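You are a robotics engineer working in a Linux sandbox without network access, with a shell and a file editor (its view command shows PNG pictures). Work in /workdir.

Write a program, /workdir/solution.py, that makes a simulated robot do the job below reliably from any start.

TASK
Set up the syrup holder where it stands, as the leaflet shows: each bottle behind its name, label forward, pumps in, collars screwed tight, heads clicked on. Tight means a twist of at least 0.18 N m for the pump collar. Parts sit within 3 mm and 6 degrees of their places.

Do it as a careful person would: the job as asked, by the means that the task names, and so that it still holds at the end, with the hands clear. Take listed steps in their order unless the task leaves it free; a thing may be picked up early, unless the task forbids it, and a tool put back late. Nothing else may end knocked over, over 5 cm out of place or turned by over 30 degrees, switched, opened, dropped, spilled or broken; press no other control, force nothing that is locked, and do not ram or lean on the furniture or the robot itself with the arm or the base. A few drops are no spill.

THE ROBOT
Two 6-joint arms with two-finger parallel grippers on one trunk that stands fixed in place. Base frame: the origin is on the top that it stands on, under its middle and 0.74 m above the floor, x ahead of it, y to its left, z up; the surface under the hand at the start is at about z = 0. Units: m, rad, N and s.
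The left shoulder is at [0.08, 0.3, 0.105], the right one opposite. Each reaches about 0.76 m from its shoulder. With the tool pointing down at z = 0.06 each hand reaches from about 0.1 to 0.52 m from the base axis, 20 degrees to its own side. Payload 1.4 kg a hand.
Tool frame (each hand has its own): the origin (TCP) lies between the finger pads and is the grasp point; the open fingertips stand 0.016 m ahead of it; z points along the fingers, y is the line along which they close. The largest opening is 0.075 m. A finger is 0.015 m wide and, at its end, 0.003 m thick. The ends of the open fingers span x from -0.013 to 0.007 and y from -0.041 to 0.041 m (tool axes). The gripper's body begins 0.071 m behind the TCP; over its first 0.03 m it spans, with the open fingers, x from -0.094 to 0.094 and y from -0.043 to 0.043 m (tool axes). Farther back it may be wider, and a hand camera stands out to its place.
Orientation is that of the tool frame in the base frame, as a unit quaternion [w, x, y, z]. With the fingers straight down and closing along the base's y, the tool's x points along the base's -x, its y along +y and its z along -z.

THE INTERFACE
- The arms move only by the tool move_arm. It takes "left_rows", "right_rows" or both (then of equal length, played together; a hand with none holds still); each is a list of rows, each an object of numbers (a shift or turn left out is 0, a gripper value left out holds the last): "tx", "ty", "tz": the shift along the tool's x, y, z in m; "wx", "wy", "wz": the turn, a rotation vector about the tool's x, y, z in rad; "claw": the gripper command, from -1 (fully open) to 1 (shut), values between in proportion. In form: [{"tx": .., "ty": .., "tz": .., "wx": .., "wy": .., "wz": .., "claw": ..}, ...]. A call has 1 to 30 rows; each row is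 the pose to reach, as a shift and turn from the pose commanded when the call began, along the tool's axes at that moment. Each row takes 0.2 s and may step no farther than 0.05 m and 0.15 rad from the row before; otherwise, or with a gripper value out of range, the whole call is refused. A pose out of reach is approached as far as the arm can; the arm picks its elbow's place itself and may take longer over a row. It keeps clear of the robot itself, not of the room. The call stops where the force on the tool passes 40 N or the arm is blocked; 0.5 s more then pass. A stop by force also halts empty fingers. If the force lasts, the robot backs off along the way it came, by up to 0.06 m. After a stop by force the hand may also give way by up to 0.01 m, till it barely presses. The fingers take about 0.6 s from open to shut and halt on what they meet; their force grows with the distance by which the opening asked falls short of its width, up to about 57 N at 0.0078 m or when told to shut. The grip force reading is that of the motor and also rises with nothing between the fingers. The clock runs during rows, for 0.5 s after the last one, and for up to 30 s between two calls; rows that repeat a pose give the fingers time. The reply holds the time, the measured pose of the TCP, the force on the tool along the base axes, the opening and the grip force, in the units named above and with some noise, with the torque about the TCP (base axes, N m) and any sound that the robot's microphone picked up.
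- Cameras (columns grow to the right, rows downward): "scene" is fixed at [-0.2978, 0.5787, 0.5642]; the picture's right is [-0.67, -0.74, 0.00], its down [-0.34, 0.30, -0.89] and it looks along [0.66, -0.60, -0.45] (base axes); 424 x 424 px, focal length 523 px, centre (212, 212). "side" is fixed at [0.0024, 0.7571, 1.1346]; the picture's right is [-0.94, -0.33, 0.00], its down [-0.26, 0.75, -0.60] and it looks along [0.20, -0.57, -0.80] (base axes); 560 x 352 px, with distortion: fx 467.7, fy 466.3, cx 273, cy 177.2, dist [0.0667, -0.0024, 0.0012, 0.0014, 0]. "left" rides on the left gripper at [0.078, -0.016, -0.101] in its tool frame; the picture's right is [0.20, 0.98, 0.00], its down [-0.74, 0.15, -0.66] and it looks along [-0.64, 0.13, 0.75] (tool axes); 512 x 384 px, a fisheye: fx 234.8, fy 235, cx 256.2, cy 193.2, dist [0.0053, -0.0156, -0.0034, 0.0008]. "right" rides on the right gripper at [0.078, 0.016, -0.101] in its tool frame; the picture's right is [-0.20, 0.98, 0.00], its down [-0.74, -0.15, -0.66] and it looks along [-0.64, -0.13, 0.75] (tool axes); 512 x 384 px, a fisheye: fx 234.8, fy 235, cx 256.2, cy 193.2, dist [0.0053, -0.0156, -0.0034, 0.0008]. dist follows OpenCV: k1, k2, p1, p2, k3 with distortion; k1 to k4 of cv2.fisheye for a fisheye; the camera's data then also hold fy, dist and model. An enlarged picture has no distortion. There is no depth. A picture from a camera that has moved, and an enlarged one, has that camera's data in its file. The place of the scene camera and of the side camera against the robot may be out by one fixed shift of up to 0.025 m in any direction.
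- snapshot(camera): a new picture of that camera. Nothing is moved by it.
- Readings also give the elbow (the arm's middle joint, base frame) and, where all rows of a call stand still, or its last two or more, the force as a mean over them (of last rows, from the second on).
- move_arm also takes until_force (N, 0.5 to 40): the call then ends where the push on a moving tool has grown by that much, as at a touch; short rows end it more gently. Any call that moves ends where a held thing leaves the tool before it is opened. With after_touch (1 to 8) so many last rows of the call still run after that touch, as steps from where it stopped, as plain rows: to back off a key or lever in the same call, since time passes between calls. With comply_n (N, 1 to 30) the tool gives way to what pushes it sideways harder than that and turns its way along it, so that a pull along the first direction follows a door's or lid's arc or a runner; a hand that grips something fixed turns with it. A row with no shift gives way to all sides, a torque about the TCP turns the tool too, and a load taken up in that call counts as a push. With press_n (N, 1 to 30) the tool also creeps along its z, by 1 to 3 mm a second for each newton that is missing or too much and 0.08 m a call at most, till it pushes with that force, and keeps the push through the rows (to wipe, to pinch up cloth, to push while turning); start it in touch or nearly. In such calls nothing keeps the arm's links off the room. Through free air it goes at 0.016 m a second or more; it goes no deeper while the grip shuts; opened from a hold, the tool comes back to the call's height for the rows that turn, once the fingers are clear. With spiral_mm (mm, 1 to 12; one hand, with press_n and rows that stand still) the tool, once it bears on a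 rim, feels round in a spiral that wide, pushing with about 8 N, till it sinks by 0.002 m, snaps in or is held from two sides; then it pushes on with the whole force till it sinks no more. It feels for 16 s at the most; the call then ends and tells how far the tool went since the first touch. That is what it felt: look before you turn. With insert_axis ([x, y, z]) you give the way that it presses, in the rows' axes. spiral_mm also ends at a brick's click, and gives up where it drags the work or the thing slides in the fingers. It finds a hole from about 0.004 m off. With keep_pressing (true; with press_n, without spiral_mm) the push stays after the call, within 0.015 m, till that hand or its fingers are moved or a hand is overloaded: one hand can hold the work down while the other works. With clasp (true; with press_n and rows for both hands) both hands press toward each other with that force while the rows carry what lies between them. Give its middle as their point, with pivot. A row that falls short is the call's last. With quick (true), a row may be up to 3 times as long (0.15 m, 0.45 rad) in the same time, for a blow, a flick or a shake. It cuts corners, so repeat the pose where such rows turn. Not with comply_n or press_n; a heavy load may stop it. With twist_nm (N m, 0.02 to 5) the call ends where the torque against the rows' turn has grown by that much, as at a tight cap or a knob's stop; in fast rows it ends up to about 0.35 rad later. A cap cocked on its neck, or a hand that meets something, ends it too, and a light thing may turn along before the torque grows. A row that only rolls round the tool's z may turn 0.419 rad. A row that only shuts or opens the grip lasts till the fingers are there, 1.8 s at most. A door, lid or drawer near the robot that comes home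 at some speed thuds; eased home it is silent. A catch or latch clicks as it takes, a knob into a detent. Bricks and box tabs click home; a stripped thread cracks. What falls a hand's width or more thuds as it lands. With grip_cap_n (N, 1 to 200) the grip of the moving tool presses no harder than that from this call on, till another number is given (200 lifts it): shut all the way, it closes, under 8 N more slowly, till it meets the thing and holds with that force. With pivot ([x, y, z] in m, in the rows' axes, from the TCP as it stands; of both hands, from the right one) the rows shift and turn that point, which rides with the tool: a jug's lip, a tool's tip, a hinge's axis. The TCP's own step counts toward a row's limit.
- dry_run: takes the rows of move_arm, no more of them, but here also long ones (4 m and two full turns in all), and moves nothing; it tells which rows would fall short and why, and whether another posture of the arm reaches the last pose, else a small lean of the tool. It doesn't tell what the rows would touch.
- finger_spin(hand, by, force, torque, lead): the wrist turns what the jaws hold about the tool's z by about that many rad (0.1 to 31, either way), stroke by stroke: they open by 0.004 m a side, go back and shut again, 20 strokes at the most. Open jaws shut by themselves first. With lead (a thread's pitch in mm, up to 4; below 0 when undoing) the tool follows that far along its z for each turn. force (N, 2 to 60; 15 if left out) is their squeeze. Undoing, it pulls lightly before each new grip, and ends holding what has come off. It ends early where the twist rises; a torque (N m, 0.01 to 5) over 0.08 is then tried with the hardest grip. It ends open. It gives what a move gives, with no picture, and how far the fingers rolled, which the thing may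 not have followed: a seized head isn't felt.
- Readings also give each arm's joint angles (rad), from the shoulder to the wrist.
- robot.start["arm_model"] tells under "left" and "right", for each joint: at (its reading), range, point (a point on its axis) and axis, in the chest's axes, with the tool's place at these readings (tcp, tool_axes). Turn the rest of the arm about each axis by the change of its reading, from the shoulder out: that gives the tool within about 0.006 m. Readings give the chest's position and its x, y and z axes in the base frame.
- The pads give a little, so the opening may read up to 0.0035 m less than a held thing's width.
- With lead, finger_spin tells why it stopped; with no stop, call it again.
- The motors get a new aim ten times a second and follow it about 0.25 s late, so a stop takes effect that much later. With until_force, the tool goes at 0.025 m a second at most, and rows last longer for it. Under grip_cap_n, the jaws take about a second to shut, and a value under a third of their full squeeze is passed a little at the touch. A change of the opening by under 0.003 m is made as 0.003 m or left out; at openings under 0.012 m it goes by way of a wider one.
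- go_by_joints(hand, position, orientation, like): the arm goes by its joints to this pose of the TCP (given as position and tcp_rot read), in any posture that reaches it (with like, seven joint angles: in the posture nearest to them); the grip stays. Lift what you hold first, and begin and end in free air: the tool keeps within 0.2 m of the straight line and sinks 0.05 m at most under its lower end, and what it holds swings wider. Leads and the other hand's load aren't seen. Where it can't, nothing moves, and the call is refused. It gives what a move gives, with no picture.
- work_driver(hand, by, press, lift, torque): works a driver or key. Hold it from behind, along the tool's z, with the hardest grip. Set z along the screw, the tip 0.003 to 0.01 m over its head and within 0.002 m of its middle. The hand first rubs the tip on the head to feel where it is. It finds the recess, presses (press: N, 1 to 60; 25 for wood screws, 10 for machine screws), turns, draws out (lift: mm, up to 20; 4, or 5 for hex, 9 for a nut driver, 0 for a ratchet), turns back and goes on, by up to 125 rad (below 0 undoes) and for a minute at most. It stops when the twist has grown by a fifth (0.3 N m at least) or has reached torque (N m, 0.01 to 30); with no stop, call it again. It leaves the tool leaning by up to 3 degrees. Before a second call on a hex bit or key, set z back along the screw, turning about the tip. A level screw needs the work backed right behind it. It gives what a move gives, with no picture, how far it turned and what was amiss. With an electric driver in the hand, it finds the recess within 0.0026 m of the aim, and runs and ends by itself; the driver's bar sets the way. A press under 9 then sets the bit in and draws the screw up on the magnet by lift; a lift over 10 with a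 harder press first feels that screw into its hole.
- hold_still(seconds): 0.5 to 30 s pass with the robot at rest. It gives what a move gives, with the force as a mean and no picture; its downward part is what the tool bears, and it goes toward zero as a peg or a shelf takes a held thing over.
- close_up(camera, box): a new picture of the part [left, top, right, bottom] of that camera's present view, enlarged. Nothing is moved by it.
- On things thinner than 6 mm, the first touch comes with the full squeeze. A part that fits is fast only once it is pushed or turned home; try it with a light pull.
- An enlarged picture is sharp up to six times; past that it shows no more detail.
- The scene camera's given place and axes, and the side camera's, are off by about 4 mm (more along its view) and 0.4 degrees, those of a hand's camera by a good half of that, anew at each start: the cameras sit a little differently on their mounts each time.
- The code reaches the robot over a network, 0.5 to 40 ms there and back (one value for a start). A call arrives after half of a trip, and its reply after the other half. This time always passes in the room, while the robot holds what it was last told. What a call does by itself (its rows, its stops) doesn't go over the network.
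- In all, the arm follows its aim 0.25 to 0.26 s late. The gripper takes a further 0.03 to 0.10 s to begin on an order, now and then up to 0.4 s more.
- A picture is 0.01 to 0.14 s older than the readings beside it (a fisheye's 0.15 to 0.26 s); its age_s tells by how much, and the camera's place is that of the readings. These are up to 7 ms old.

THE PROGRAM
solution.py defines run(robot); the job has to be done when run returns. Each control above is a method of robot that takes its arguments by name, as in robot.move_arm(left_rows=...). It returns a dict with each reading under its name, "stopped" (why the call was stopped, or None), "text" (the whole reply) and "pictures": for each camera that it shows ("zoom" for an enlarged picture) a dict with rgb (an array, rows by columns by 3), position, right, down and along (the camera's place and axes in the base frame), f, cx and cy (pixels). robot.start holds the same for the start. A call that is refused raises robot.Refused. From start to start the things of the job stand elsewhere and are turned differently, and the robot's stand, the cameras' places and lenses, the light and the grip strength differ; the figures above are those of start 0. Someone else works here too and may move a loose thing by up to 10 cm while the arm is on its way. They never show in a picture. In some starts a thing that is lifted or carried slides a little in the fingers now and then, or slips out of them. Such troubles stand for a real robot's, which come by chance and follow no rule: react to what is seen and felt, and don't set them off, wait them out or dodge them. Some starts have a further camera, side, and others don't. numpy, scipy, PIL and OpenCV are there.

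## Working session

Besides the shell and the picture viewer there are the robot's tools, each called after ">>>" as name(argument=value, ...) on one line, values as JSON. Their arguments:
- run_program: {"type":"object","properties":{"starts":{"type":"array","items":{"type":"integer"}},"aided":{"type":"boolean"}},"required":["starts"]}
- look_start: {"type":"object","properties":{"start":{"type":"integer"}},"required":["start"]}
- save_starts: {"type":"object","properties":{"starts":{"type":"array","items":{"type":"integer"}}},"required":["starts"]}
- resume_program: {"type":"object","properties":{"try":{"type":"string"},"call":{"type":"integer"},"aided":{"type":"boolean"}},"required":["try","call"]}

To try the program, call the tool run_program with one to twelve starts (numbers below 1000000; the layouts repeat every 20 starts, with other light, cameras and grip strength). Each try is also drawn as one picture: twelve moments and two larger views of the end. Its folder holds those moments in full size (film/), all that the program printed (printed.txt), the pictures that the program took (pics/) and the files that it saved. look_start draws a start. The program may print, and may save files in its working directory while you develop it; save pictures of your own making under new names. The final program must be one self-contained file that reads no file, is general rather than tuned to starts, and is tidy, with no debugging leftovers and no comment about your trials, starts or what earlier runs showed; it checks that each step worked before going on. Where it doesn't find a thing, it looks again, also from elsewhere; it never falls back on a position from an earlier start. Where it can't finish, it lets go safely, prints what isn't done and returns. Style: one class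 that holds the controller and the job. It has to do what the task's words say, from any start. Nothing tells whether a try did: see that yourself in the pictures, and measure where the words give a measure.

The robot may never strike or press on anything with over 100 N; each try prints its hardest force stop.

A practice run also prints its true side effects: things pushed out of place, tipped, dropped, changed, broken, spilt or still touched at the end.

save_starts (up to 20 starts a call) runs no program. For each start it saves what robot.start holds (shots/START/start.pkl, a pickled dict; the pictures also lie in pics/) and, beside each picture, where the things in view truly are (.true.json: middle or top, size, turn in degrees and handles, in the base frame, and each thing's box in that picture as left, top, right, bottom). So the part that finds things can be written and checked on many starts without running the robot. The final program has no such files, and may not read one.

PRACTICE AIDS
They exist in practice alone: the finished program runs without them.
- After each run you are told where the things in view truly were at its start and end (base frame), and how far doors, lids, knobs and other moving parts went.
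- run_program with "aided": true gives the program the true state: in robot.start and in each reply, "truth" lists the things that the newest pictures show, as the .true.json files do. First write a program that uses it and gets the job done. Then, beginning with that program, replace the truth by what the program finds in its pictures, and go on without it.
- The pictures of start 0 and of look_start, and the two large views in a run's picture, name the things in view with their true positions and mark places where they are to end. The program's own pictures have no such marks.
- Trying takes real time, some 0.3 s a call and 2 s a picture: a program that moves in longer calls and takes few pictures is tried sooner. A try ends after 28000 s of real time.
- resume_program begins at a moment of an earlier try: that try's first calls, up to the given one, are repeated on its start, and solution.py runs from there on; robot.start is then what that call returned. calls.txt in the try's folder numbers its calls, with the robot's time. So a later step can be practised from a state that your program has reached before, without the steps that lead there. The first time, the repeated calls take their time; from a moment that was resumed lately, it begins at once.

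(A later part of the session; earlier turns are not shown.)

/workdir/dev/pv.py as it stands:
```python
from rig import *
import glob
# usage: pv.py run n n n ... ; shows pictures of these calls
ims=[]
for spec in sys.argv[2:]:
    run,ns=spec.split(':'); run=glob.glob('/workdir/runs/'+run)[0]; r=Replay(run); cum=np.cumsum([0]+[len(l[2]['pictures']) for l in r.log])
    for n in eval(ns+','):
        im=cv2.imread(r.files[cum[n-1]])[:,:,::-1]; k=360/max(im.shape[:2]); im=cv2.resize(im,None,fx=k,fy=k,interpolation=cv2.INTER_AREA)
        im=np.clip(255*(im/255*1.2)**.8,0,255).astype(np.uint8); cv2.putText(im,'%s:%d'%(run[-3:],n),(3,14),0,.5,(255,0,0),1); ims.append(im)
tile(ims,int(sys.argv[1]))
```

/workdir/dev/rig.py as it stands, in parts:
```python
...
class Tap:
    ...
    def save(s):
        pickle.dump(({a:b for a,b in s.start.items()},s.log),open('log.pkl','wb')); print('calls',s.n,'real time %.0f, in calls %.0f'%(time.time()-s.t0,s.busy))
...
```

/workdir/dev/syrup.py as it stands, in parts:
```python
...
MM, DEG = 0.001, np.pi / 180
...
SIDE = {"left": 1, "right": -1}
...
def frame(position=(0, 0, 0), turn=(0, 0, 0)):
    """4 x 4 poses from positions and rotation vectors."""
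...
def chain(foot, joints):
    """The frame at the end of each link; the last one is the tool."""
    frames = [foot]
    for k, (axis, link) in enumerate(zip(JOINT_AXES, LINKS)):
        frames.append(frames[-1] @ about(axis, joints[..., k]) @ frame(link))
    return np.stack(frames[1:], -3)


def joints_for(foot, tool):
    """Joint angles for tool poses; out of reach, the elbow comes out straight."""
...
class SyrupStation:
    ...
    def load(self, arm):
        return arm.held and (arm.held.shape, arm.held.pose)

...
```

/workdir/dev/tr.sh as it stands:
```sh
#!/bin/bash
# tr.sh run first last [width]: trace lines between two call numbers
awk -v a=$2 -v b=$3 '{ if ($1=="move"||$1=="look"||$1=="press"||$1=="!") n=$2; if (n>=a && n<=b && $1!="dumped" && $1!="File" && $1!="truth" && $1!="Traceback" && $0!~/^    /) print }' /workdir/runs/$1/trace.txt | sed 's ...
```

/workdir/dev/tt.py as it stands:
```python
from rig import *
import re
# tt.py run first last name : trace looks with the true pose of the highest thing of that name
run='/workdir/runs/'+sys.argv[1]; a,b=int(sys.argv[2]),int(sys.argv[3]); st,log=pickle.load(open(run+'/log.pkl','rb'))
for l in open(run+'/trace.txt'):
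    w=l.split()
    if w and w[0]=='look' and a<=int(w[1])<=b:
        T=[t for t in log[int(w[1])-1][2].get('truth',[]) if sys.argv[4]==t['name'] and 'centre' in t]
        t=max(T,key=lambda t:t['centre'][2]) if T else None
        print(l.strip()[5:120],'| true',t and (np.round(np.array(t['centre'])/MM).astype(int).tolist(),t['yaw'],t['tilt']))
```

```bash
cd /workdir/dev; grep -n "^####\|Trouble\|take " ../runs/032_start165/trace.txt | tail -30 | cut -c1-170; ./tr.sh 032_start165 545 590 200
```

```text
363:#### put_collar y=-75 call 285 t=344
365:  take collar (236.2 176.2 9.6 | 0.2 -0.1 -179.0) left -99/33 -41/33 to (267.4 -87.2 141.5 | -0.4 -0.2 -121.7)
398:#### tighten y=-75 call 314 t=399
464:#### put_collar y=0 call 372 t=522
466:  take collar (304.9 173.7 9.5 | 0.1 -0.1 24.0) left -35/26 -62/26 to (270.2 -13.1 142.3 | -0.4 -0.2 -3.1)
497:#### tighten y=0 call 399 t=569
562:#### put_collar y=75 call 456 t=688
564:  take collar (368.2 170.6 9.2 | 0.3 0.1 18.0) left -42/26 -50/26 to (274.1 62.2 142.0 | -0.3 -0.5 8.7)
599:#### tighten y=75 call 486 t=731
657:#### put_head y=75 call 536 t=843
659:  take head (279.6 -179.8 8.2 | -0.1 -1.4 87.1) right 106/41 15/40 to (274.6 65.2 188.2 | 0.0 0.0 -4.0)
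693:#### put_head y=0 call 565 t=904
695:  take head (207.3 -164.9 8.5 | -0.8 -0.5 4.7) right -1/43 -10/42 to (271.4 -9.9 187.7 | 0.0 0.0 -3.8)
721:Trouble: the fingers do not get round the head.
765:  take head (207.6 -166.0 8.7 | -0.7 -0.4 5.8) right 0/43 -10/42 to (271.2 -9.1 188.0 | 0.0 0.0 -3.8)
791:Trouble: the fingers do not get round the head.
835:  take head (207.7 -165.8 8.7 | -0.7 -0.4 5.6) right -1/43 -10/42 to (271.4 -8.8 188.1 | 0.0 0.0 -3.8)
861:Trouble: the fingers do not get round the head.
905:  take head (207.7 -165.6 8.7 | -0.7 -0.4 5.5) right -1/43 -10/42 to (271.4 -8.1 187.9 | 0.0 0.0 -3.8)
931:Trouble: the fingers do not get round the head.
950:#### put_head y=-75 call 709 t=1092
979:  take head (207.7 -166.0 8.8 | -0.7 -0.4 5.4) right -1/43 -11/42 to (267.1 -84.6 187.6 | 0.0 0.0 -4.4)
1005:Trouble: the fingers do not get round the head.
1049:  take head (207.7 -165.6 8.7 | -0.7 -0.4 5.7) right -1/43 -11/42 to (267.0 -84.5 187.5 | 0.0 0.0 -4.1)
1075:Trouble: the fingers do not get round the head.
1119:  take head (207.5 -165.7 8.6 | -0.7 -0.4 5.5) right -1/43 -11/42 to (266.9 -84.4 187.4 | 0.0 0.0 -4.0)
1145:Trouble: the fingers do not get round the head.
1189:  take head (207.4 -165.4 8.3 | -0.8 -0.4 5.7) right -1/43 -11/42 to (266.7 -84.3 187.4 | 0.0 0.0 -4.1)
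1215:Trouble: the fingers do not get round the head.
1236:#### finish y=0 call 877 t=1308
 move 546 r by [ 0.0 0.0 18.] 0° off [-0.2 0.1 -0.6] [-0.1 0.2 0.0 ] F [ 1.0 -1.0 -0.] w 26.8
 look 547 r Z ok hea 18:0.94 held(280.1 -178.0 26.1 | 0.2 -1.7 87.1)
 move 548 r by [-15.9 248.1 179.1] 90° off [ 1.1 -1.4 2.0 ] [ 0.0 -0.4 -0.1] F [-1.0 -5.0 -4.] w 26.8
 look 549 l W ok hea 54:0.96 held(273.3 62.6 206.6 | -0.2 0.0 -2.8)
 look 550 r W ok hea 29:1.00 held(273.8 61.4 207.1 | 0.0 0.8 -3.0)
 look 551 r Z ok hea 29:1.00 held(273.9 61.6 207.0 | 0.7 0.6 -2.7)
 move 552 r by [ 0.7 1.0 -14.5] 1° off [ 0.6 0.8 -2.7] [-0.4 0.6 -0.3] F [1.0 3.0 2.] w 26.8
 look 553 r Z ok hea 30:1.00 held(275.4 63.3 189.7 | 0.5 0.5 -3.2)
 look 554 l Z ok hea 52:0.73 held(274.8 63.5 189.5 | 0.3 0.3 -3.1)
 off [-0.1 0.4 1.7]
 move 555 r by [ 1.5 -0.6 -5.8] 0° off [-1.0 -0.3 3.7] [ 0.8 -0.7 0.2] F [-1.0 -1.0 -1.] w 26.8
 press 556 6 [-1.0 2.0 7.]
 look 557 r Z ok hea 29:1.00 held(274.7 63.4 184.6 | -0.2 -0.9 -2.9)
 look 558 l Z ok hea 46:0.80 held(274.9 63.5 184.3 | -0.6 -1.1 -2.9)
 off [-0.0 0.1 -3.5]
 ! 559 move_arm None ['heard: snap']
 press 559 19 [-2.0 -4.0 12.]
 look 560 r Z ok hea 26:1.00 held(274.9 63.9 175.8 | -0.8 -0.6 -2.8)
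 look 561 l Z ok fin 20:0.40 hea 45:0.87 held(275.0 64.0 175.7 | -0.9 -0.7 -2.8)
 off [ -0.1 0.2 -12.1]
 press 562 0 [ 0.0 -3.0 -3.]
 move 564 r by [-25.4 -8.2 29.8] 0° off [-1.6 -0.3 -3.5] [-0.7 0.4 0.1] F [ 1.0 0.0 -1.] w 43.8
 look 565 r Z ok hea 50:0.92
 err boa(-0 -0 -0°) pum(1 -1) pum(1 -0) pum(1 0) van(2 -0 0°) car(0 0 -0°) min(-0 0 -1°) col(1 -0) col(1 -0) col(0 -0) hea(-1 1 -0°) hea(-1 1 -1°) hea(1 0 0°)
#### put_head y=0 call 565 t=904
 take head (207.3 -164.9 8.5 | -0.8 -0.5 4.7) right -1/43 -10/42 to (271.4 -9.9 187.7 | 0.0 0.0 -3.8)
 move 566 r by [ -69.7 -217.1 -165.2] 15° off [-0.1 1.1 1.0 ] [ 0.5 -0.1 0.0 ] F [-1.0 1.0 0.] w 43.8
 move 567 l by [ 99.4 -89.1 -47.8] 24° off [-0.4 -1.6 2.4] [-0.4 -0.2 -0.2] F [-3.0 0.0 -2.] w 75.0
 look 568 r W ok hea 51:0.80
 look 569 r Z ok hea 51:0.88
 ! 570 move_arm None ["right hand out of reach, approached as far as the arm can: row 3 (row 3: the arm would meet the robot's body; short by 0.011 m and 0.0 rad)"]
 move 570 r by [ 19.7 -1.7 -19.2] 0° off [-10.8 0.6 11.9] [-0.1 -0.2 -0.3] F [-2.0 1.0 1.] w 43.8
 look 571 r Z ok hea 50:0.94
 ! 572 move_arm None ["right hand out of reach, approached as far as the arm can: row 1 (row 1: the arm would meet the robot's body; short by 0.004 m and 0.0 rad)"]
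 move 572 r by [ 11.2 0.1 -11.3] 0° off [-11.2 -0.2 11.2] [-0.3 -0.1 -0.3] F [-2.0 1.0 1.] w 43.8
 look 573 r Z ok hea 50:0.94
 ! 574 move_arm None ["right hand out of reach, approached as far as the arm can: row 1 (row 1: the arm would meet the robot's body; short by 0.004 m and 0.0 rad)"]
 move 574 r by [ 11.3 0.1 -11.3] 0° off [-11.3 -0.1 11.3] [-0.3 -0.0 -0.3] F [-1.0 1.0 1.] w 43.8
 look 575 r Z ok hea 50:0.92
 ! 576 move_arm None ["right hand out of reach, approached as far as the arm can: row 1 (row 1: the arm would meet the robot's body; short by 0.004 m and 0.0 rad)"]
 move 576 r by [ 11.4 0.2 -11.4] 0° off [-11.4 -0.2 11.4] [-0.3 -0.0 -0.3] F [-1.0 1.0 1.] w 43.8
 look 577 r Z ok hea 50:0.92
 ! 578 move_arm None ["right hand out of reach, approached as far as the arm can: row 1 (row 1: the arm would meet the robot's body; short by 0.004 m and 0.0 rad)"]
 move 578 r by [ 11.5 0.2 -11.4] 0° off [-11.6 -0.3 11.4] [-0.3 -0.0 -0.3] F [-1.0 1.0 1.] w 43.8
 look 579 r Z ok hea 50:0.92
 ! 580 move_arm None ["right hand out of reach, approached as far as the arm can: row 1 (row 1: the arm would meet the robot's body; short by 0.004 m and 0.0 rad)"]
 move 580 r by [ 11.7 0.3 -11.4] 0° off [-11.7 -0.3 11.3] [-0.3 -0.0 -0.3] F [-1.0 2.0 1.] w 43.8
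 look 581 r Z ok hea 50:0.92
 ! 582 move_arm None ["right hand out of reach, approached as far as the arm can: row 1 (row 1: the arm would meet the robot's body; short by 0.004 m and 0.0 rad)"]
 move 582 r by [ 11.7 0.4 -11.4] 0° off [-11.7 -0.4 11.4] [-0.2 -0.0 -0.3] F [-2.0 1.0 0.] w 43.8
 look 583 r Z ok hea 50:0.92
Trouble: the fingers do not get round the head.
RuntimeError: the fingers do not get round the head
 RECOVER call 583
 move 584 l by [-67.6 132.2 15.9] 47° off [ 0.4 -0.3 -1.8] [ 0.3 0.1 -0.0 ] F [-3.0 -4.0 -6.] w 75.0
 look 585 l W ok hea 56:1.00
 look 586 l Z ok hea 55:0.89
 look 587 l Z ok pum 41:0.37 hea 55:1.00
 move 588 l by [-115.5 -143.4 13.7] 34° off [0.6 0.6 1.2] [-0.2 0.1 -0.3] F [ 0.0 1.0 -1.] w 75.0
 look 589 l W ok hea 21:1.00
 look 590 l Z ok hea 18:0.94
```

```bash
cd /workdir/dev; grep -n "^####\|Trouble\|take \|INJECT" ../runs/032_start168/trace.txt | tail -30 | cut -c1-170; ./tr.sh 032_start168 640 760 170
```

```text
155:  take caramel (410.6 25.4 7.9 | 0.1 0.0 -1.6) left -41/26 -40/26 to (273.1 -0.5 15.5 | -0.1 0.0 -0.5)
202:#### put_bottle y=75 call 175 t=237
204:  take vanilla (434.4 110.7 7.9 | 0.0 -0.3 -48.7) left -68/34 -20/34 to (272.8 74.8 15.9 | -0.1 0.0 -0.3)
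231:   ! 200 move_arm None ["left hand out of reach, approached as far as the arm can: row 1 (row 1: the arm can't take that pose from this posture; short by 0.0 m and 0.
236:#### put_pump y=75 call 202 t=274
238:  take pump (432.9 -128.4 134.1 | -0.0 0.3 -0.2) right 49/42 48/42 to (273.1 74.6 146.3 | -0.2 0.0 -1.5)
285:#### put_pump y=0 call 241 t=324
287:  take pump (432.4 -194.6 133.5 | 0.0 0.1 -0.2) right 39/42 39/42 to (273.7 -1.6 146.3 | -0.1 -0.1 -0.3)
334:#### put_pump y=-75 call 280 t=371
336:  take pump (432.5 -64.0 134.1 | -0.2 -0.1 -0.3) right 19/42 39/42 to (273.0 -77.4 145.9 | -0.3 -0.0 19.7)
386:#### put_collar y=-75 call 321 t=416
388:  take collar (218.2 180.3 7.7 | 0.2 -0.0 109.1) left -101/33 -39/33 to (273.3 -77.6 141.2 | -0.2 -0.2 169.8)
437:#### tighten y=-75 call 362 t=482
503:#### put_collar y=0 call 420 t=603
505:  take collar (299.6 183.9 8.0 | 0.0 -0.2 39.9) left -59/33 -40/33 to (273.5 -1.8 141.8 | 0.1 -0.0 59.6)
544:#### tighten y=0 call 453 t=652
610:#### put_collar y=75 call 511 t=772
612:  take collar (362.0 183.6 8.8 | 0.1 -0.0 21.3) left -38/33 -41/33 to (272.7 74.6 140.9 | -0.1 -0.0 18.6)
645:#### tighten y=75 call 540 t=814
711:#### put_head y=75 call 598 t=937
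713:  take head (226.7 -170.2 9.6 | 0.1 -0.2 89.5) right 109/40 18/40 to (274.0 73.6 186.8 | 0.0 0.0 -1.4)
765:#### put_head y=0 call 642 t=1024
767:642:INJECT head 76
768:  take head (283.9 -188.1 8.8 | -0.2 0.7 -83.3) right -53/27 28/26 to (272.3 -1.4 187.2 | 0.0 0.0 -1.9)
806:#### put_head y=-75 call 675 t=1098
808:Trouble: no head can be taken to its place.
851:Trouble: no head can be taken to its place.
892:Trouble: no head can be taken to its place.
933:Trouble: no head can be taken to its place.
950:#### finish y=0 call 748 t=1230
 move 641 r by [-24.5 -8.4 30.5] 0° off [-2.5 0.0 -4.9] [-0.8 0.6 -0.1] F [1.0 4.0 1.] w 43.8
 look 642 r Z ok van 41:0.43 hea 49:0.88
 err boa(-0 0 0°) pum(0 -1) pum(-1 -0) pum(1 0) van(-0 -0 3°) car(-0 0 -0°) min(-0 -0 -1°) col(-2 -1) col(-0 -0) col(0 -1) hea(0 1 -0°) hea(0 1 1°) hea(-1 -0 1°)
#### put_head y=0 call 642 t=1024
642:INJECT head 76
 take head (283.9 -188.1 8.8 | -0.2 0.7 -83.3) right -53/27 28/26 to (272.3 -1.4 187.2 | 0.0 0.0 -1.9)
 move 643 r by [ 33.0 -230.1 -155.7] 71° off [ 2.9 -2.0 1.0 ] [0.8 0.0 0.2] F [-0.0 0.0 2.] w 43.8
 move 644 l by [-155.8 -70.4 26.6] 12° off [-3.2 -1.1 1.2] [-0.7 -0.7 -0.7] F [1.0 3.0 0.] w 75.0
 look 645 r W ok hea 62:1.00
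 look 646 r Z ok hea 62:0.97
 move 647 r by [ 3.2 -7.6 -22.7] 1° off [-1.5 0.7 -1.2] [ 0.0 0.1 -0.2] F [-2.0 1.0 0.] w 43.8
 look 648 r Z ok hea 60:0.95
 move 649 r by [ 6.4 -6.6 -12.2] 0° off [0.5 0.7 2.2] [ 0.1 -0.0 -0.1] F [-0.0 1.0 1.] w 43.8
 look 650 r Z ok hea 61:0.93
 move 652 r by [ 0.0 0.0 18.] 0° off [-0.4 -0.9 -0.1] [ 0.1 -0.0 0.1] F [ 0.0 1.0 -2.] w 26.7
 look 653 r Z ok hea 42:1.00 held(284.6 -191.5 26.1 | -0.6 1.8 -84.5)
 move 654 r by [-13.4 178.9 179.2] 84° off [ 1.1 0.7 -0.0 ] [-0.1 -0.2 0.1] F [-1.0 -2.0 -2.] w 26.6
 look 655 l W ok hea 56:0.91 held(273.5 -1.1 205.0 | 0.0 0.1 0.1)
 look 656 r W ok hea 68:0.29 hea 42:0.74 held(273.9 -0.8 205.9 | -0.8 -0.1 -0.5)
 look 657 r Z ok hea 43:0.95 held(273.7 -0.8 205.0 | -1.0 0.0 -1.4)
 move 658 r by [ -1.6 -1.1 -12.9] 1° off [-0.2 -0.5 -2.4] [-0.3 0.2 -0.0 ] F [3.0 6.0 6.] w 26.6
 look 659 r Z ok hea 44:1.00 held(270.8 -1.4 189.7 | -0.2 0.4 -1.4)
 look 660 l Z ok pum 19:0.42 hea 55:0.76 held(270.5 -2.0 190.1 | 0.4 0.8 -1.0)
 off [-1.4 0.3 2.5]
 move 661 r by [ 1.2 -0.6 2.4] 1° off [-0.9 0.7 0.3] [-0.0 0.2 0.3] F [ 0.0 1.0 -0.] w 26.6
 look 662 r Z ok hea 44:0.95 held(271.3 -2.1 192.6 | 0.0 -0.0 -1.4)
 look 663 l Z ok hea 56:0.86 held(271.3 -2.1 192.8 | 0.4 0.2 -1.3)
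 off [-0.5 -0.2 5.1]
 move 665 r by [ 1.9 0.1 -9.1] 0° off [-1.0 -0.4 2.6] [ 0.8 -0.4 -0.6] F [-3.0 -3.0 -2.] w 26.6
 press 666 6 [0.0 1.0 6.]
 look 667 r Z ok hea 44:0.93 held(272.3 -1.7 184.7 | -0.5 -1.2 -2.6)
 look 668 l Z ok hea 58:0.83 held(272.3 -1.7 184.9 | -0.2 -0.9 -2.5)
 off [ 0.4 -0.0 -2.9]
 ! 669 move_arm None ['heard: snap']
 press 669 19 [ 1.0 0.0 15.]
 look 670 r Z ok hea 38:0.97 held(272.4 -1.3 175.6 | 0.2 -0.4 -2.9)
 look 671 l Z ok hea 41:0.78 held(272.2 -1.2 175.7 | 0.5 -0.3 -2.7)
 off [ 0.2 0.1 -12.1]
 press 672 0 [-1.0 -1.0 -1.]
 move 674 r by [-14.4 -9.5 36.1] 0° off [-2.2 -0.7 -1.4] [-0.6 0.1 0.0 ] F [ 1.0 0.0 -0.] w 43.7
 look 675 r Z ok hea 55:0.95
 err boa(-0 -0 0°) pum(0 -1) pum(-1 -1) pum(0 -0) van(-1 -1 0°) car(-1 -0 1°) min(-0 -0 -1°) col(-2 -1) col(-1 0) col(0 -1) hea(73 19 2°) hea(-0 -1 -0°) hea(-1 -0 -0°)
#### put_head y=-75 call 675 t=1098
Trouble: no head can be taken to its place.
RuntimeError: no head can be taken to its place
 RECOVER call 675
 move 676 l by [130.2 105.4 5.9] 27° off [2.7 1.3 1.4] [-0.1 0.2 0.3] F [-1.0 -1.0 -1.] w 75.0
 look 677 l W ok car 33:0.36 hea 58:0.26 hea 60:0.83
 look 678 l Z ok hea 31:0.16
 look 679 l Z ok hea 60:0.78
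 move 680 r by [141.4 -38.4 28.8] 51° off [ 1.1 -1.8 -2.3] [ 0.0 0.3 -0.3] F [-3.0 -0.0 -1.] w 74.5
 move 681 l by [-104.4 -153.6 21.6] 32° off [ 1.0 0.7 -2.8] [-0.2 0.1 -0.7] F [ 1.0 0.0 -0.] w 75.0
 look 682 l W ok hea 25:0.24 hea 62:0.90
 look 683 l Z ok hea 62:0.87
 look 684 l Z ok hea 28:0.39 hea 62:0.89
 move 685 l by [ -6.3 94.3 -15.4] 17° off [-0.4 1.7 2.1] [ 0.3 -0.4 0.4] F [ 0.0 -1.0 1.] w 75.0
 look 686 l W ok hea 50:0.94
 look 687 l Z ok 
 look 688 l Z ok hea 52:0.90
 move 689 r by [ -53.0 -200.1 -17.3] 29° off [ 3.0 -0.4 -1.6] [ 0.0 -0.3 0.2] F [0.0 1.0 1.] w 74.5
 look 690 r W ok hea 59:0.08 hea 61:0.92
 DISTURBED 690
 look 691 r Z ok hea 23:0.91
 look 692 r Z ok hea 60:0.85
 move 693 r by [-102.3 123.9 12.1] 30° off [-1.2 2.5 3.0 ] [0.4 0.1 0.2] F [ 0.0 -2.0 -4.] w 74.5
 look 694 r W ok hea 68:0.34 hea 61:0.85
 look 695 r Z ok hea 61:0.97
 look 696 r Z ok hea 61:0.92
 move 697 r by [-44.5 -88.6 -28.3] 27° off [-0.6 -2.6 0.0 ] [-0.3 -0.1 0.0 ] F [0.0 1.0 1.] w 74.5
 look 698 r W ok hea 67:0.43
 look 699 r Z ok 
 look 700 r Z ok 
Trouble: no head can be taken to its place.
RuntimeError: no head can be taken to its place
 RECOVER call 700
 move 701 l by [123.3 53.5 -8.6] 18° off [-3.1 -0.6 -0.5] [0.1 0.4 0.1] F [-2.0 -2.0 -3.] w 75.0
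 look 702 l W ok hea 59:0.90
 look 703 l Z ok hea 24:0.25
 look 704 l Z ok hea 57:0.67
 move 705 l by [-118.6 -174.3 19.4] 31° off [1.4 0.9 0.7] [-0.4 -0.1 -0.4] F [ 1.0 -1.0 1.] w 75.0
 look 706 l W ok hea 25:0.20 hea 55:0.87
 look 707 l Z ok hea 24:0.38 hea 55:0.87
 look 708 l Z ok hea 24:0.38 hea 55:0.87
 move 709 l by [ -4.2 133.6 -20.6] 24° off [-0.7 -0.1 1.0 ] [-0.3 -0.4 0.6] F [-2.0 -2.0 0.] w 75.0
 look 710 l W ok hea 16:0.69
 look 711 l Z ok 
 look 712 l Z ok hea 16:0.75
 move 713 r by [162.6 -26.6 4.7] 5° off [ 0.3 -0.6 -2.2] [-0.1 0.5 -0.2] F [-2.0 2.0 -2.] w 74.5
 look 714 r W ok hea 44:0.27 hea 61:0.87
 look 715 r Z ok 
 look 716 r Z ok car 28:0.43 hea 61:0.61
 move 717 r by [-125.4 152.3 -0.3] 29° off [ 2.3 -0.8 -1.5] [ 0.3 -0.3 0.3] F [1.0 1.0 1.] w 74.5
 look 718 r W ok hea 54:0.43 hea 50:0.92
 look 719 r Z ok hea 51:0.98
 look 720 r Z ok hea 51:1.00
 move 721 r by [ -25.5 -162.5 -6.1] 14° off [-0.8 -3.2 -1.1] [ 0.2 0.0 -0.3] F [-0.0 4.0 0.] w 74.5
 look 722 r W ok hea 54:0.35 hea 55:0.87
 look 723 r Z ok 
 look 724 r Z ok hea 51:0.86
Trouble: no head can be taken to its place.
RuntimeError: no head can be taken to its place
 RECOVER call 724
 move 725 l by [120.9 47.5 -3.1] 3° off [ 0.7 1.1 -1.1] [0.0 0.3 0.1] F [ 4.0 -1.0 4.] w 75.0
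 look 726 l W ok hea 58:0.78
 look 727 l Z ok hea 26:0.23
 look 728 l Z ok hea 58:0.74
 move 729 l by [-108.2 -140.8 14.7] 32° off [-4.1 0.2 2.1] [-0.7 -0.7 -0.4] F [ 2.0 -1.0 2.] w 75.0
 look 730 l W ok hea 62:0.87
 look 731 l Z ok hea 63:0.95
 look 732 l Z ok hea 63:0.90
 move 733 l by [-14.2 105.6 -9.4] 27° off [0.3 1.6 0.5] [ 0.1 -0.2 0.4] F [ 1.0 -1.0 1.] w 75.0
 look 734 l W ok hea 39:0.82
 look 735 l Z ok 
 look 736 l Z ok hea 39:0.85
 move 737 r by [135.0 -5.0 10.1] 15° off [-0.9 2.1 -0.6] [ 0.1 0.2 -0.2] F [ 0.0 0.0 -2.] w 74.5
 look 738 r W ok hea 46:0.28 hea 61:0.89
 look 739 r Z ok 
 look 740 r Z ok hea 60:0.63
 move 741 r by [-121.3 154.8 2.0 ] 33° off [-3.2 -0.6 -1.4] [ 0.5 -0.3 0.4] F [ 1.0 -1.0 -0.] w 74.5
 look 742 r W ok hea 53:0.36 hea 55:0.89
 look 743 r Z ok hea 55:0.89
 look 744 r Z ok hea 55:0.89
 move 745 r by [ -7.1 -137.7 -13.6] 19° off [ 3.4 -0.9 0.6] [-0.1 -0.3 -0.2] F [0.0 1.0 1.] w 74.5
 look 746 r W ok hea 52:0.38 hea 40:0.90
 look 747 r Z ok 
 look 748 r Z ok hea 40:0.80
Trouble: no head can be taken to its place.
RuntimeError: no head can be taken to its place
 err boa(-0 -1 -0°) pum(-0 -1) pum(0 -0) pum(0 -1) van(-0 -1 0°) car(-0 -0 0°) min(-1 -0 0°) col(-1 -1) col(-0 -0) col(-0 -1) hea(64 -10 -1°) hea(-0 -1 1°) hea(-0 -1 1°)
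Not done at the holder's right place: head clicked on.
#### finish y=0 call 748 t=1230
 RECOVER call 748
 move 749 l by [127.9 1.3 15.2] 10° off [-1.4 -1.2 -0.6] [ 0.0 -0.0 -0.1] F [-2.0 -0.0 -3.] w 75.0
 look 750 l W ok hea 63:0.95
 look 751 l Z ok hea 20:0.95
 look 752 l Z ok pum 40:0.30 hea 62:0.92
 move 753 l by [-129.7 -107.4 2.2] 33° off [ 0.1 0.4 -0.4] [-0.5 -0.5 -0.3] F [1.0 0.0 1.] w 75.0
 look 754 l W ok hea 19:0.37 hea 63:0.79
 look 755 l Z ok hea 63:0.89
 look 756 l Z ok hea 19:0.16 hea 63:0.90
 move 757 l by [ 2.6 94.8 -11.8] 22° off [-0.6 -0.3 -1.4] [ 0.5 -0.3 0.5] F [-0.0 -1.0 1.] w 75.0
 look 758 l W ok hea 44:0.86
 look 759 l Z ok 
 look 760 l Z ok hea 43:0.81
```

```bash
cd /workdir/dev; cat > q13.py <<'E'
from rig import *
import glob,re
for run in sorted(glob.glob('/workdir/runs/03[0-9]_*')+glob.glob('/workdir/runs/029_*')):
    try: start,log=pickle.load(open(run+'/log.pkl','rb'))
    except Exception as e: continue
    last=None
    for n,(name,k,r) in enumerate(log,1):
        if "robot's body" in r['text']:
            h=re.search(r'(left|right) hand out of reach',r['text']).group(1)
            w,*xyz=r[h+'_tcp_rot']; T=frame(r[h+'_position'],Rotation.from_quat([*xyz,w]).as_rotvec())
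            foot=frame((.08,SIDE[h]*.3,.105)); p=np.array(start['arm_model'][h]['point'])+start['chest position']; foot=frame((*p[0,:2],p[1,2]))
            j=joints_for(foot,T); fr=chain(foot,j)[:,:3,3]
            key=tuple(np.round(j,1))
            if key==last: continue
            last=key
            cam=(T@frame((.078,-SIDE[h]*.016,-.101)))[:3,3]; pb=(T@frame((-.094,0,-.07)))[:3,3]
            print(run[-12:],n,h[0],'j',j.round(2),'elb',(fr[1]/MM).round(),'w1',(fr[2]/MM).round(),'w2',(fr[3]/MM).round(),'tcp',(fr[5]/MM).round(),'cam',(cam/MM).round(),'pb',(pb/MM).round(),re.search(r'short by [\d.]+',r['text']).group(0))
E
python q13.py | sed 's/\. / /g; s/  */ /g' | cut -c1-220; python - <<'E'
from PIL import Image
a=Image.open('/workdir/start0/pics/000_side.png').resize((1120,704)); b=Image.open('/workdir/start0/pics/000_scene.png').resize((704,704))
m=Image.new('RGB',(1824,704)); m.paste(a,(0,0)); m.paste(b,(1120,0)); m.save('/workdir/pics/m.png')
E
```

```text
032_start165 570 r j [ 1.31 -0.46 2.31 1.07 0.77 0.82] elb [ 35 -394 341.] w1 [ 97 -159 273.] w2 [ 102 -143 201.] tcp [ 192 -164 56.] cam [ 65 -179 71.] pb [ 203 -125 166.] short by 0.011
032_start165 704 r j [ 1.31 -0.48 2.32 1.05 0.76 0.79] elb [ 33 -398 339.] w1 [ 97 -164 272.] w2 [ 102 -146 200.] tcp [ 192 -165 55.] cam [ 65 -181 70.] pb [ 203 -126 165.] short by 0.004
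032_start165 738 r j [ 1.31 -0.47 2.31 1.06 0.76 0.8 ] elb [ 34 -397 340.] w1 [ 97 -162 273.] w2 [ 102 -145 201.] tcp [ 191 -165 55.] cam [ 65 -181 71.] pb [ 202 -126 165.] short by 0.011
```

View /workdir/pics/m.png

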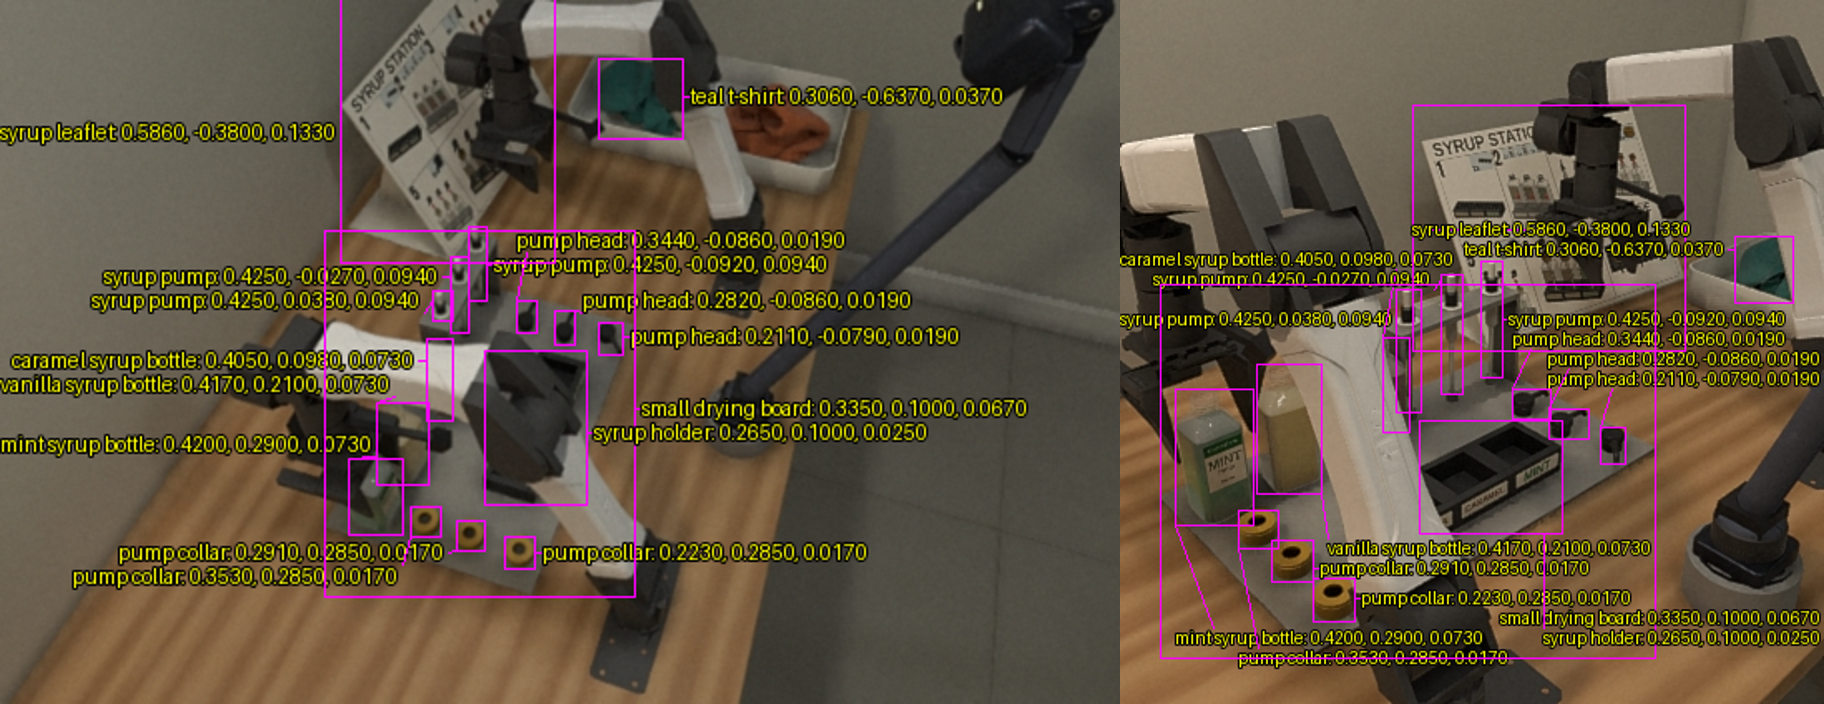

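```bash
cd /workdir/dev; cat > q14.py <<'E'
from rig import *
import glob,re
for run in sorted(glob.glob('/workdir/runs/'+sys.argv[1])):
    try: start,log=pickle.load(open(run+'/log.pkl','rb'))
    except Exception as e: continue
    last={}
    T=[r['truth'] for _,_,r in log if 'truth' in r]
    best=None
    for t in T[::-1]:
        if sum('pump head' in x['name'] for x in t)==3 and sum('bottle' in x['name'] for x in t)==3 and any('holder' in x['name'] for x in t): best=t; break
    if not best: print(run,'none'); continue
    H=[x for x in best if 'holder' in x['name']][0]
    B=sorted([x for x in best if 'bottle' in x['name']],key=lambda x:-x['centre'][1]); D=sorted([x for x in best if 'pump head' in x['name']],key=lambda x:-x['centre'][1])
    print(run[-12:],'H',H['yaw'],'B',[b['yaw']-H['yaw'] for b in B],'heads',[(d['yaw']-H['yaw']) if d['centre'][2]>.15 else None for d in D],'tilt',[b['tilt'] for b in B],[b['tilt'] for b in D])
E
python q14.py "03*"; grep -n "put_head\|held\|snap\| off \[" ../runs/032_start143/trace.txt | grep -v "^[0-9]*:  move" | awk -F: '$1>690' | head -24 | cut -c1-150
```

```text
030_start143 H -90.0 B [259.0, 0.0, 12.0] heads [None, None, None] tilt [90, 0, 0] [0, 0, 0]
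030_start146 H -90.0 B [-3.0, -2.0, -1.0] heads [0.0, -2.0, -1.0] tilt [0, 0, 0] [0, 1, 1]
030_start147 H -90.0 B [-3.0, -2.0, -3.0] heads [-2.0, -1.0, -3.0] tilt [0, 0, 0] [0, 1, 1]
030_start149 H -90.0 B [0.0, 0.0, -49.0] heads [None, None, None] tilt [0, 0, 0] [0, 0, 0]
030_start150 H -90.0 B [-2.0, -2.0, -2.0] heads [-1.0, -1.0, 0.0] tilt [0, 0, 0] [0, 0, 2]
030_start151 H -90.0 B [0.0, -2.0, -2.0] heads [-1.0, -2.0, -3.0] tilt [0, 0, 0] [1, 1, 1]
030_start152 H -90.0 B [-2.0, -2.0, -3.0] heads [1.0, -1.0, -3.0] tilt [0, 0, 0] [0, 1, 1]
030_start156 H -90.0 B [-2.0, -2.0, -2.0] heads [0.0, -1.0, -1.0] tilt [0, 0, 0] [0, 1, 1]
030_start157 H -90.0 B [-2.0, -2.0, -1.0] heads [-1.0, 1.0, -1.0] tilt [0, 0, 0] [1, 2, 1]
030_start158 H -90.0 B [-2.0, -3.0, -2.0] heads [-2.0, -1.0, -2.0] tilt [0, 0, 0] [0, 1, 1]
031_start143 H -90.0 B [-9.0, 0.0, 21.0] heads [None, None, None] tilt [0, 0, 0] [0, 0, 0]
032_start143 H -90.0 B [-2.0, -2.0, -1.0] heads [-7.0, -2.0, -2.0] tilt [0, 0, 0] [1, 1, 1]
032_start149 H -90.0 B [-2.0, -1.0, -3.0] heads [-1.0, 0.0, -2.0] tilt [0, 0, 0] [0, 0, 2]
032_start160 H -90.0 B [-2.0, -2.0, -2.0] heads [-1.0, -1.0, -1.0] tilt [0, 0, 0] [0, 0, 1]
032_start161 H -90.0 B [-3.0, -2.0, -3.0] heads [0.0, -1.0, -3.0] tilt [0, 0, 0] [1, 1, 1]
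032_start162 H -90.0 B [-3.0, -2.0, -2.0] heads [-2.0, -1.0, -2.0] tilt [0, 0, 0] [0, 1, 1]
032_start164 H -90.0 B [-3.0, -2.0, -1.0] heads [0.0, -2.0, 0.0] tilt [0, 0, 0] [0, 1, 1]
032_start165 H -90.0 B [-2.0, -2.0, -2.0] heads [0.0, None, None] tilt [0, 0, 0] [1, 0, 0]
032_start168 H -90.0 B [-2.0, -3.0, -2.0] heads [-3.0, -3.0, None] tilt [0, 0, 0] [1, 1, 0]
032_start173 H -90.0 B [-2.0, -2.0, -2.0] heads [-1.0, -3.0, -3.0] tilt [0, 0, 0] [1, 1, 1]
032_start174 H -90.0 B [-3.0, -2.0, -3.0] heads [0.0, 0.0, 0.0] tilt [0, 0, 0] [0, 1, 1]
032_start175 H -90.0 B [-2.0, -2.0, -2.0] heads [-2.0, -1.0, -4.0] tilt [0, 0, 0] [0, 1, 1]
032_start179 H -90.0 B [-2.0, -2.0, -2.0] heads [-2.0, -1.0, -2.0] tilt [0, 0, 0] [0, 0, 2]
691:  look 581 r Z ok hea 23:0.96 held(273.6 85.4 174.6 | 1.6 1.0 0.2)
692:  look 582 l Z ok hea 64:0.77 held(273.5 85.5 174.6 | 0.8 0.8 0.1)
693:  off [  0.    0.1 -12.7]
699:#### put_head y=0 call 586 t=964
711:  look 597 r Z ok hea 24:1.00 held(293.3 -157.2 26.7 | 1.2 -1.8 90.7)
713:  look 599 l W ok hea 40:0.97 held(274.2 8.5 206.4 | -0.1 0.7 1.4)
714:  look 600 r W ok hea 33:1.00 held(273.2 9.0 206.3 | 0.0 0.9 1.4)
715:  look 601 r Z ok hea 33:1.00 held(273.6 9.1 206.0 | -0.0 1.2 1.4)
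717:  look 603 r Z ok hea 33:1.00 held(273.8 12.0 190.7 | 0.2 0.8 -0.1)
718:  look 604 l Z ok hea 40:0.93 held(273.2 12.3 191.3 | 0.4 0.7 -0.0)
719:  off [-0.3  0.5  3.8]
722:  look 608 r Z ok hea 32:1.00 held(273.0 11.8 184.7 | -0.5 -1.5 -0.7)
723:  look 609 l Z ok hea 39:0.92 held(273.2 12.0 184.6 | -0.4 -1.3 -0.6)
724:  off [-0.4 -0.  -3. ]
725:   ! 610 move_arm None ['heard: snap']
727:  look 611 r Z ok hea 24:1.00 held(272.9 12.3 176.1 | -0.2 -1.1 -1.2)
728:  look 612 l Z ok hea 40:0.93 held(273.0 12.4 176.0 | -0.3 -1.1 -1.2)
729:  off [ -0.6   0.2 -11.7]
735:#### put_head y=-75 call 616 t=1047
747:  look 627 r Z ok hea 32:0.97 held(355.3 -153.9 24.9 | -6.7 -2.7 92.1)
749:  look 629 l W ok hea 41:0.90 held(275.1 -67.1 207.6 | 0.5 0.0 1.1)
750:  look 630 r W ok hea 31:0.97 held(274.2 -66.2 207.0 | 0.9 -1.0 1.0)
751:  look 631 r Z ok hea 31:0.97 held(274.8 -66.1 206.7 | 0.9 -1.8 0.9)
753:  look 633 r Z ok hea 31:0.97 held(275.6 -62.9 192.9 | -0.2 -0.8 -0.2)
```

```bash
cd /workdir/dev; cat > q15.py <<'E'
from rig import *
run,a,b,y=sys.argv[1],int(sys.argv[2]),int(sys.argv[3]),float(sys.argv[4])
start,log=pickle.load(open('/workdir/runs/'+run+'/log.pkl','rb'))
last=None
for n,(name,k,r) in enumerate(log,1):
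    if a<=n<=b and 'truth' in r:
        D=[x for x in r['truth'] if 'pump head' in x['name'] and abs(x['centre'][1]-y)<.03 and x['centre'][2]>.15]
        B=[x for x in r['truth'] if 'bottle' in x['name'] and abs(x['centre'][1]-y)<.03]
        cur=[(d['centre'],d['yaw'],d['tilt']) for d in D+B]
        if D and cur!=last: print(n,name,cur); last=cur
E
python q15.py 032_start143 560 700 0.085; ./tr.sh 032_start143 572 590 150;  python q15.py 032_start175 560 900 -0.075
```

```text
565 move_arm [([0.25, 0.074, 0.213], -91.0, 4), ([0.266, 0.075, 0.081], -92.0, 0)]
567 snapshot [([0.25, 0.075, 0.214], -91.0, 4), ([0.266, 0.075, 0.081], -92.0, 0)]
569 move_arm [([0.248, 0.075, 0.199], -93.0, 3), ([0.266, 0.075, 0.081], -92.0, 0)]
572 move_arm [([0.251, 0.076, 0.204], -95.0, 1), ([0.266, 0.075, 0.081], -92.0, 0)]
575 move_arm [([0.25, 0.077, 0.196], -97.0, 1), ([0.266, 0.075, 0.081], -92.0, 0)]
577 move_arm [([0.25, 0.077, 0.194], -97.0, 1), ([0.266, 0.075, 0.081], -92.0, 0)]
580 move_arm [([0.25, 0.077, 0.185], -97.0, 2), ([0.266, 0.075, 0.081], -92.0, 0)]
583 move_arm [([0.25, 0.077, 0.186], -97.0, 2), ([0.266, 0.075, 0.081], -92.0, 0)]
584 move_arm [([0.25, 0.077, 0.186], -97.0, 1), ([0.266, 0.075, 0.081], -92.0, 0)]
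 move 572 r by [2.1 0.5 2.9] 3° off [ 0.6 -0.2 1.6] [ 0.3 -0.2 -0.3] F [-1.0 -2.0 -1.] w 26.7
 look 573 r Z ok hea 22:0.95 held(275.2 84.5 194.6 | 0.3 -0.3 -0.5)
 look 574 l Z ok hea 60:0.77 held(274.4 84.8 194.8 | -0.7 -0.3 1.0)
 off [ 0.8 -0.4 7.2]
 move 576 r by [ 1.0 0.7 -11.0 ] 2° off [-1.1 0.2 2.2] [0.2 0.0 0.1] F [-1.0 -2.0 -0.] w 26.7
 press 577 6 [-0.0 -0.0 5.]
 look 578 r Z ok hea 23:0.96 held(274.2 85.4 183.6 | 1.0 0.0 -0.3)
 look 579 l Z ok hea 60:0.75 held(273.7 85.6 183.8 | 0.4 0.0 0.1)
 off [ 0.0 0.2 -3.7]
 ! 580 move_arm None ['heard: snap']
 press 580 19 [-1.0 -2.0 14.]
 look 581 r Z ok hea 23:0.96 held(273.6 85.4 174.6 | 1.6 1.0 0.2)
 look 582 l Z ok hea 64:0.77 held(273.5 85.5 174.6 | 0.8 0.8 0.1)
 off [ 0.0 0.1 -12.7]
 press 583 0 [-2.0 -8.0 -6.]
 move 585 r by [-29.3 -1.5 27.2] 0° off [-1.8 -0.5 -1.4] [-0.1 1.0 0.2] F [ 1.0 -4.0 -2.] w 43.7
 look 586 r Z ok van 28:0.25 hea 43:0.88
 err boa(-0 1 0°) pum(-3 -2) pum(-0 -1) pum(-1 -0) van(-1 -0 1°) car(0 -0 -0°) min(-3 -1 4°) col(-1 0) col(1 -0) col(-4 -1) hea(2 1 1°) hea(2 2 1°) he
#### put_head y=0 call 586 t=964
 take head (293.5 -157.5 8.5 | 0.1 -0.9 91.0) right 110/34 19/33 to (274.3 10.3 187.1 | 0.0 0.0 -0.8)
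 move 587 r by [ 69.5 -270.3 -157.3] 106° off [ 0.9 -0.5 -0.3] [ 0.1 -0.7 -0.2] F [1.0 0.0 0.] w 43.7
 move 588 l by [-93.0 -70.7 1.6] 46° off [-1.3 -0.7 0.2] [-0.1 -0.3 0.4] F [ 0.0 -0.0 3.] w 75.0
 look 589 r W ok hea 55:0.84
 look 590 r Z ok hea 54:0.87
652 move_arm [([0.25, -0.077, 0.215], -90.0, 4), ([0.265, -0.075, 0.081], -93.0, 0)]
656 move_arm [([0.249, -0.075, 0.203], -92.0, 2), ([0.265, -0.075, 0.081], -93.0, 0)]
659 move_arm [([0.25, -0.074, 0.201], -92.0, 2), ([0.265, -0.075, 0.081], -93.0, 0)]
662 move_arm [([0.253, -0.074, 0.196], -92.0, 1), ([0.266, -0.075, 0.081], -92.0, 1)]
664 move_arm [([0.252, -0.074, 0.194], -93.0, 1), ([0.266, -0.075, 0.081], -92.0, 0)]
667 move_arm [([0.251, -0.074, 0.186], -93.0, 2), ([0.265, -0.075, 0.081], -92.0, 0)]
670 move_arm [([0.251, -0.073, 0.186], -94.0, 2), ([0.265, -0.075, 0.081], -92.0, 0)]
671 move_arm [([0.251, -0.074, 0.186], -94.0, 1), ([0.265, -0.075, 0.081], -92.0, 0)]
```

```bash
cd /workdir/dev; ./tr.sh 032_start143 555 572 150; python tt.py 032_start143 560 584 "pump head" 2>&1 | tail -20 | cut -c1-170; python pv.py 4 "032_start143:568,570,571,573,574,578,579,586"
```

```text
 move 555 l by [ 55.6 189.1 12.4] 66° off [ 0.4 -0.5 2.5] [ 0.2 -0.4 -0.2] F [0.0 0.0 2.] w 75.0
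 look 556 r W ok hea 43:0.91
 look 557 r Z ok hea 44:0.93
 move 558 r by [ -5.1 20.5 -17.9] 0° off [-0.0 0.1 -0.2] [ 0.0 -0.0 -0.1] F [ 1.0 -1.0 0.] w 44.0
 look 559 r Z ok hea 40:0.85
 move 560 r by [-0.7 10.9 -9.7] 0° off [ 0.1 1.5 -0.5] [ 0.2 -0.0 0.2] F [ 2.0 -1.0 0.] w 44.0
 look 561 r Z ok hea 39:0.64
 move 563 r by [ 0.0 0.0 18.] 0° off [-1.1 -0.0 -1.7] [-0.1 0.4 0.0 ] F [-0.0 0.0 -1.] w 26.7
 look 564 r Z ok hea 19:0.95 held(229.5 -159.4 28.0 | 1.0 3.4 90.1)
 move 565 r by [ 33.4 251.4 176.3] 90° off [ 2.4 -0.1 -1.7] [-0.5 -0.2 -0.2] F [ 1.0 -8.0 -5.] w 26.7
 look 566 l W ok hea 63:0.86 held(274.6 85.5 204.4 | -3.3 0.2 1.3)
 look 567 r W ok hea 22:0.95 held(274.8 84.2 204.5 | -3.1 -0.1 1.7)
 look 568 r Z ok hea 23:1.00 held(274.5 84.0 204.6 | -0.4 0.5 1.8)
 move 569 r by [ -1.4 0.8 -11.8] 2° off [ 0.1 -0.1 -1.7] [-0.0 0.2 0.2] F [ 0.0 -2.0 -1.] w 26.7
 look 570 r Z ok hea 23:0.91 held(272.5 84.4 190.1 | 0.6 0.4 0.1)
 look 571 l Z ok hea 66:0.71 held(272.5 84.7 190.3 | -2.5 0.1 2.0)
 off [-1.2 -0.2 2.6]
 move 572 r by [2.1 0.5 2.9] 3° off [ 0.6 -0.2 1.6] [ 0.3 -0.2 -0.3] F [-1.0 -2.0 -1.] w 26.7
561 r Z ok hea 39:0.64 | true ([220, -186, 19], 0.0, 0)
564 r Z ok hea 19:0.95 held(229.5 -159.4 28.0 | 1.0 3.4 90.1) | true ([219, -185, 36], 0.0, 0)
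566 l W ok hea 63:0.86 held(274.6 85.5 204.4 | -3.3 0.2 1.3) | true ([250, 74, 213], -91.0, 4)
567 r W ok hea 22:0.95 held(274.8 84.2 204.5 | -3.1 -0.1 1.7) | true ([250, 75, 214], -91.0, 4)
568 r Z ok hea 23:1.00 held(274.5 84.0 204.6 | -0.4 0.5 1.8) | true ([250, 75, 214], -91.0, 4)
570 r Z ok hea 23:0.91 held(272.5 84.4 190.1 | 0.6 0.4 0.1) | true ([248, 75, 199], -93.0, 3)
571 l Z ok hea 66:0.71 held(272.5 84.7 190.3 | -2.5 0.1 2.0) | true ([248, 75, 199], -93.0, 3)
573 r Z ok hea 22:0.95 held(275.2 84.5 194.6 | 0.3 -0.3 -0.5) | true ([251, 76, 204], -95.0, 1)
574 l Z ok hea 60:0.77 held(274.4 84.8 194.8 | -0.7 -0.3 1.0) | true ([251, 76, 204], -95.0, 1)
578 r Z ok hea 23:0.96 held(274.2 85.4 183.6 | 1.0 0.0 -0.3) | true ([250, 77, 194], -97.0, 1)
579 l Z ok hea 60:0.75 held(273.7 85.6 183.8 | 0.4 0.0 0.1) | true ([250, 77, 194], -97.0, 1)
581 r Z ok hea 23:0.96 held(273.6 85.4 174.6 | 1.6 1.0 0.2) | true ([250, 77, 185], -97.0, 2)
582 l Z ok hea 64:0.77 held(273.5 85.5 174.6 | 0.8 0.8 0.1) | true ([250, 77, 185], -97.0, 2)
```

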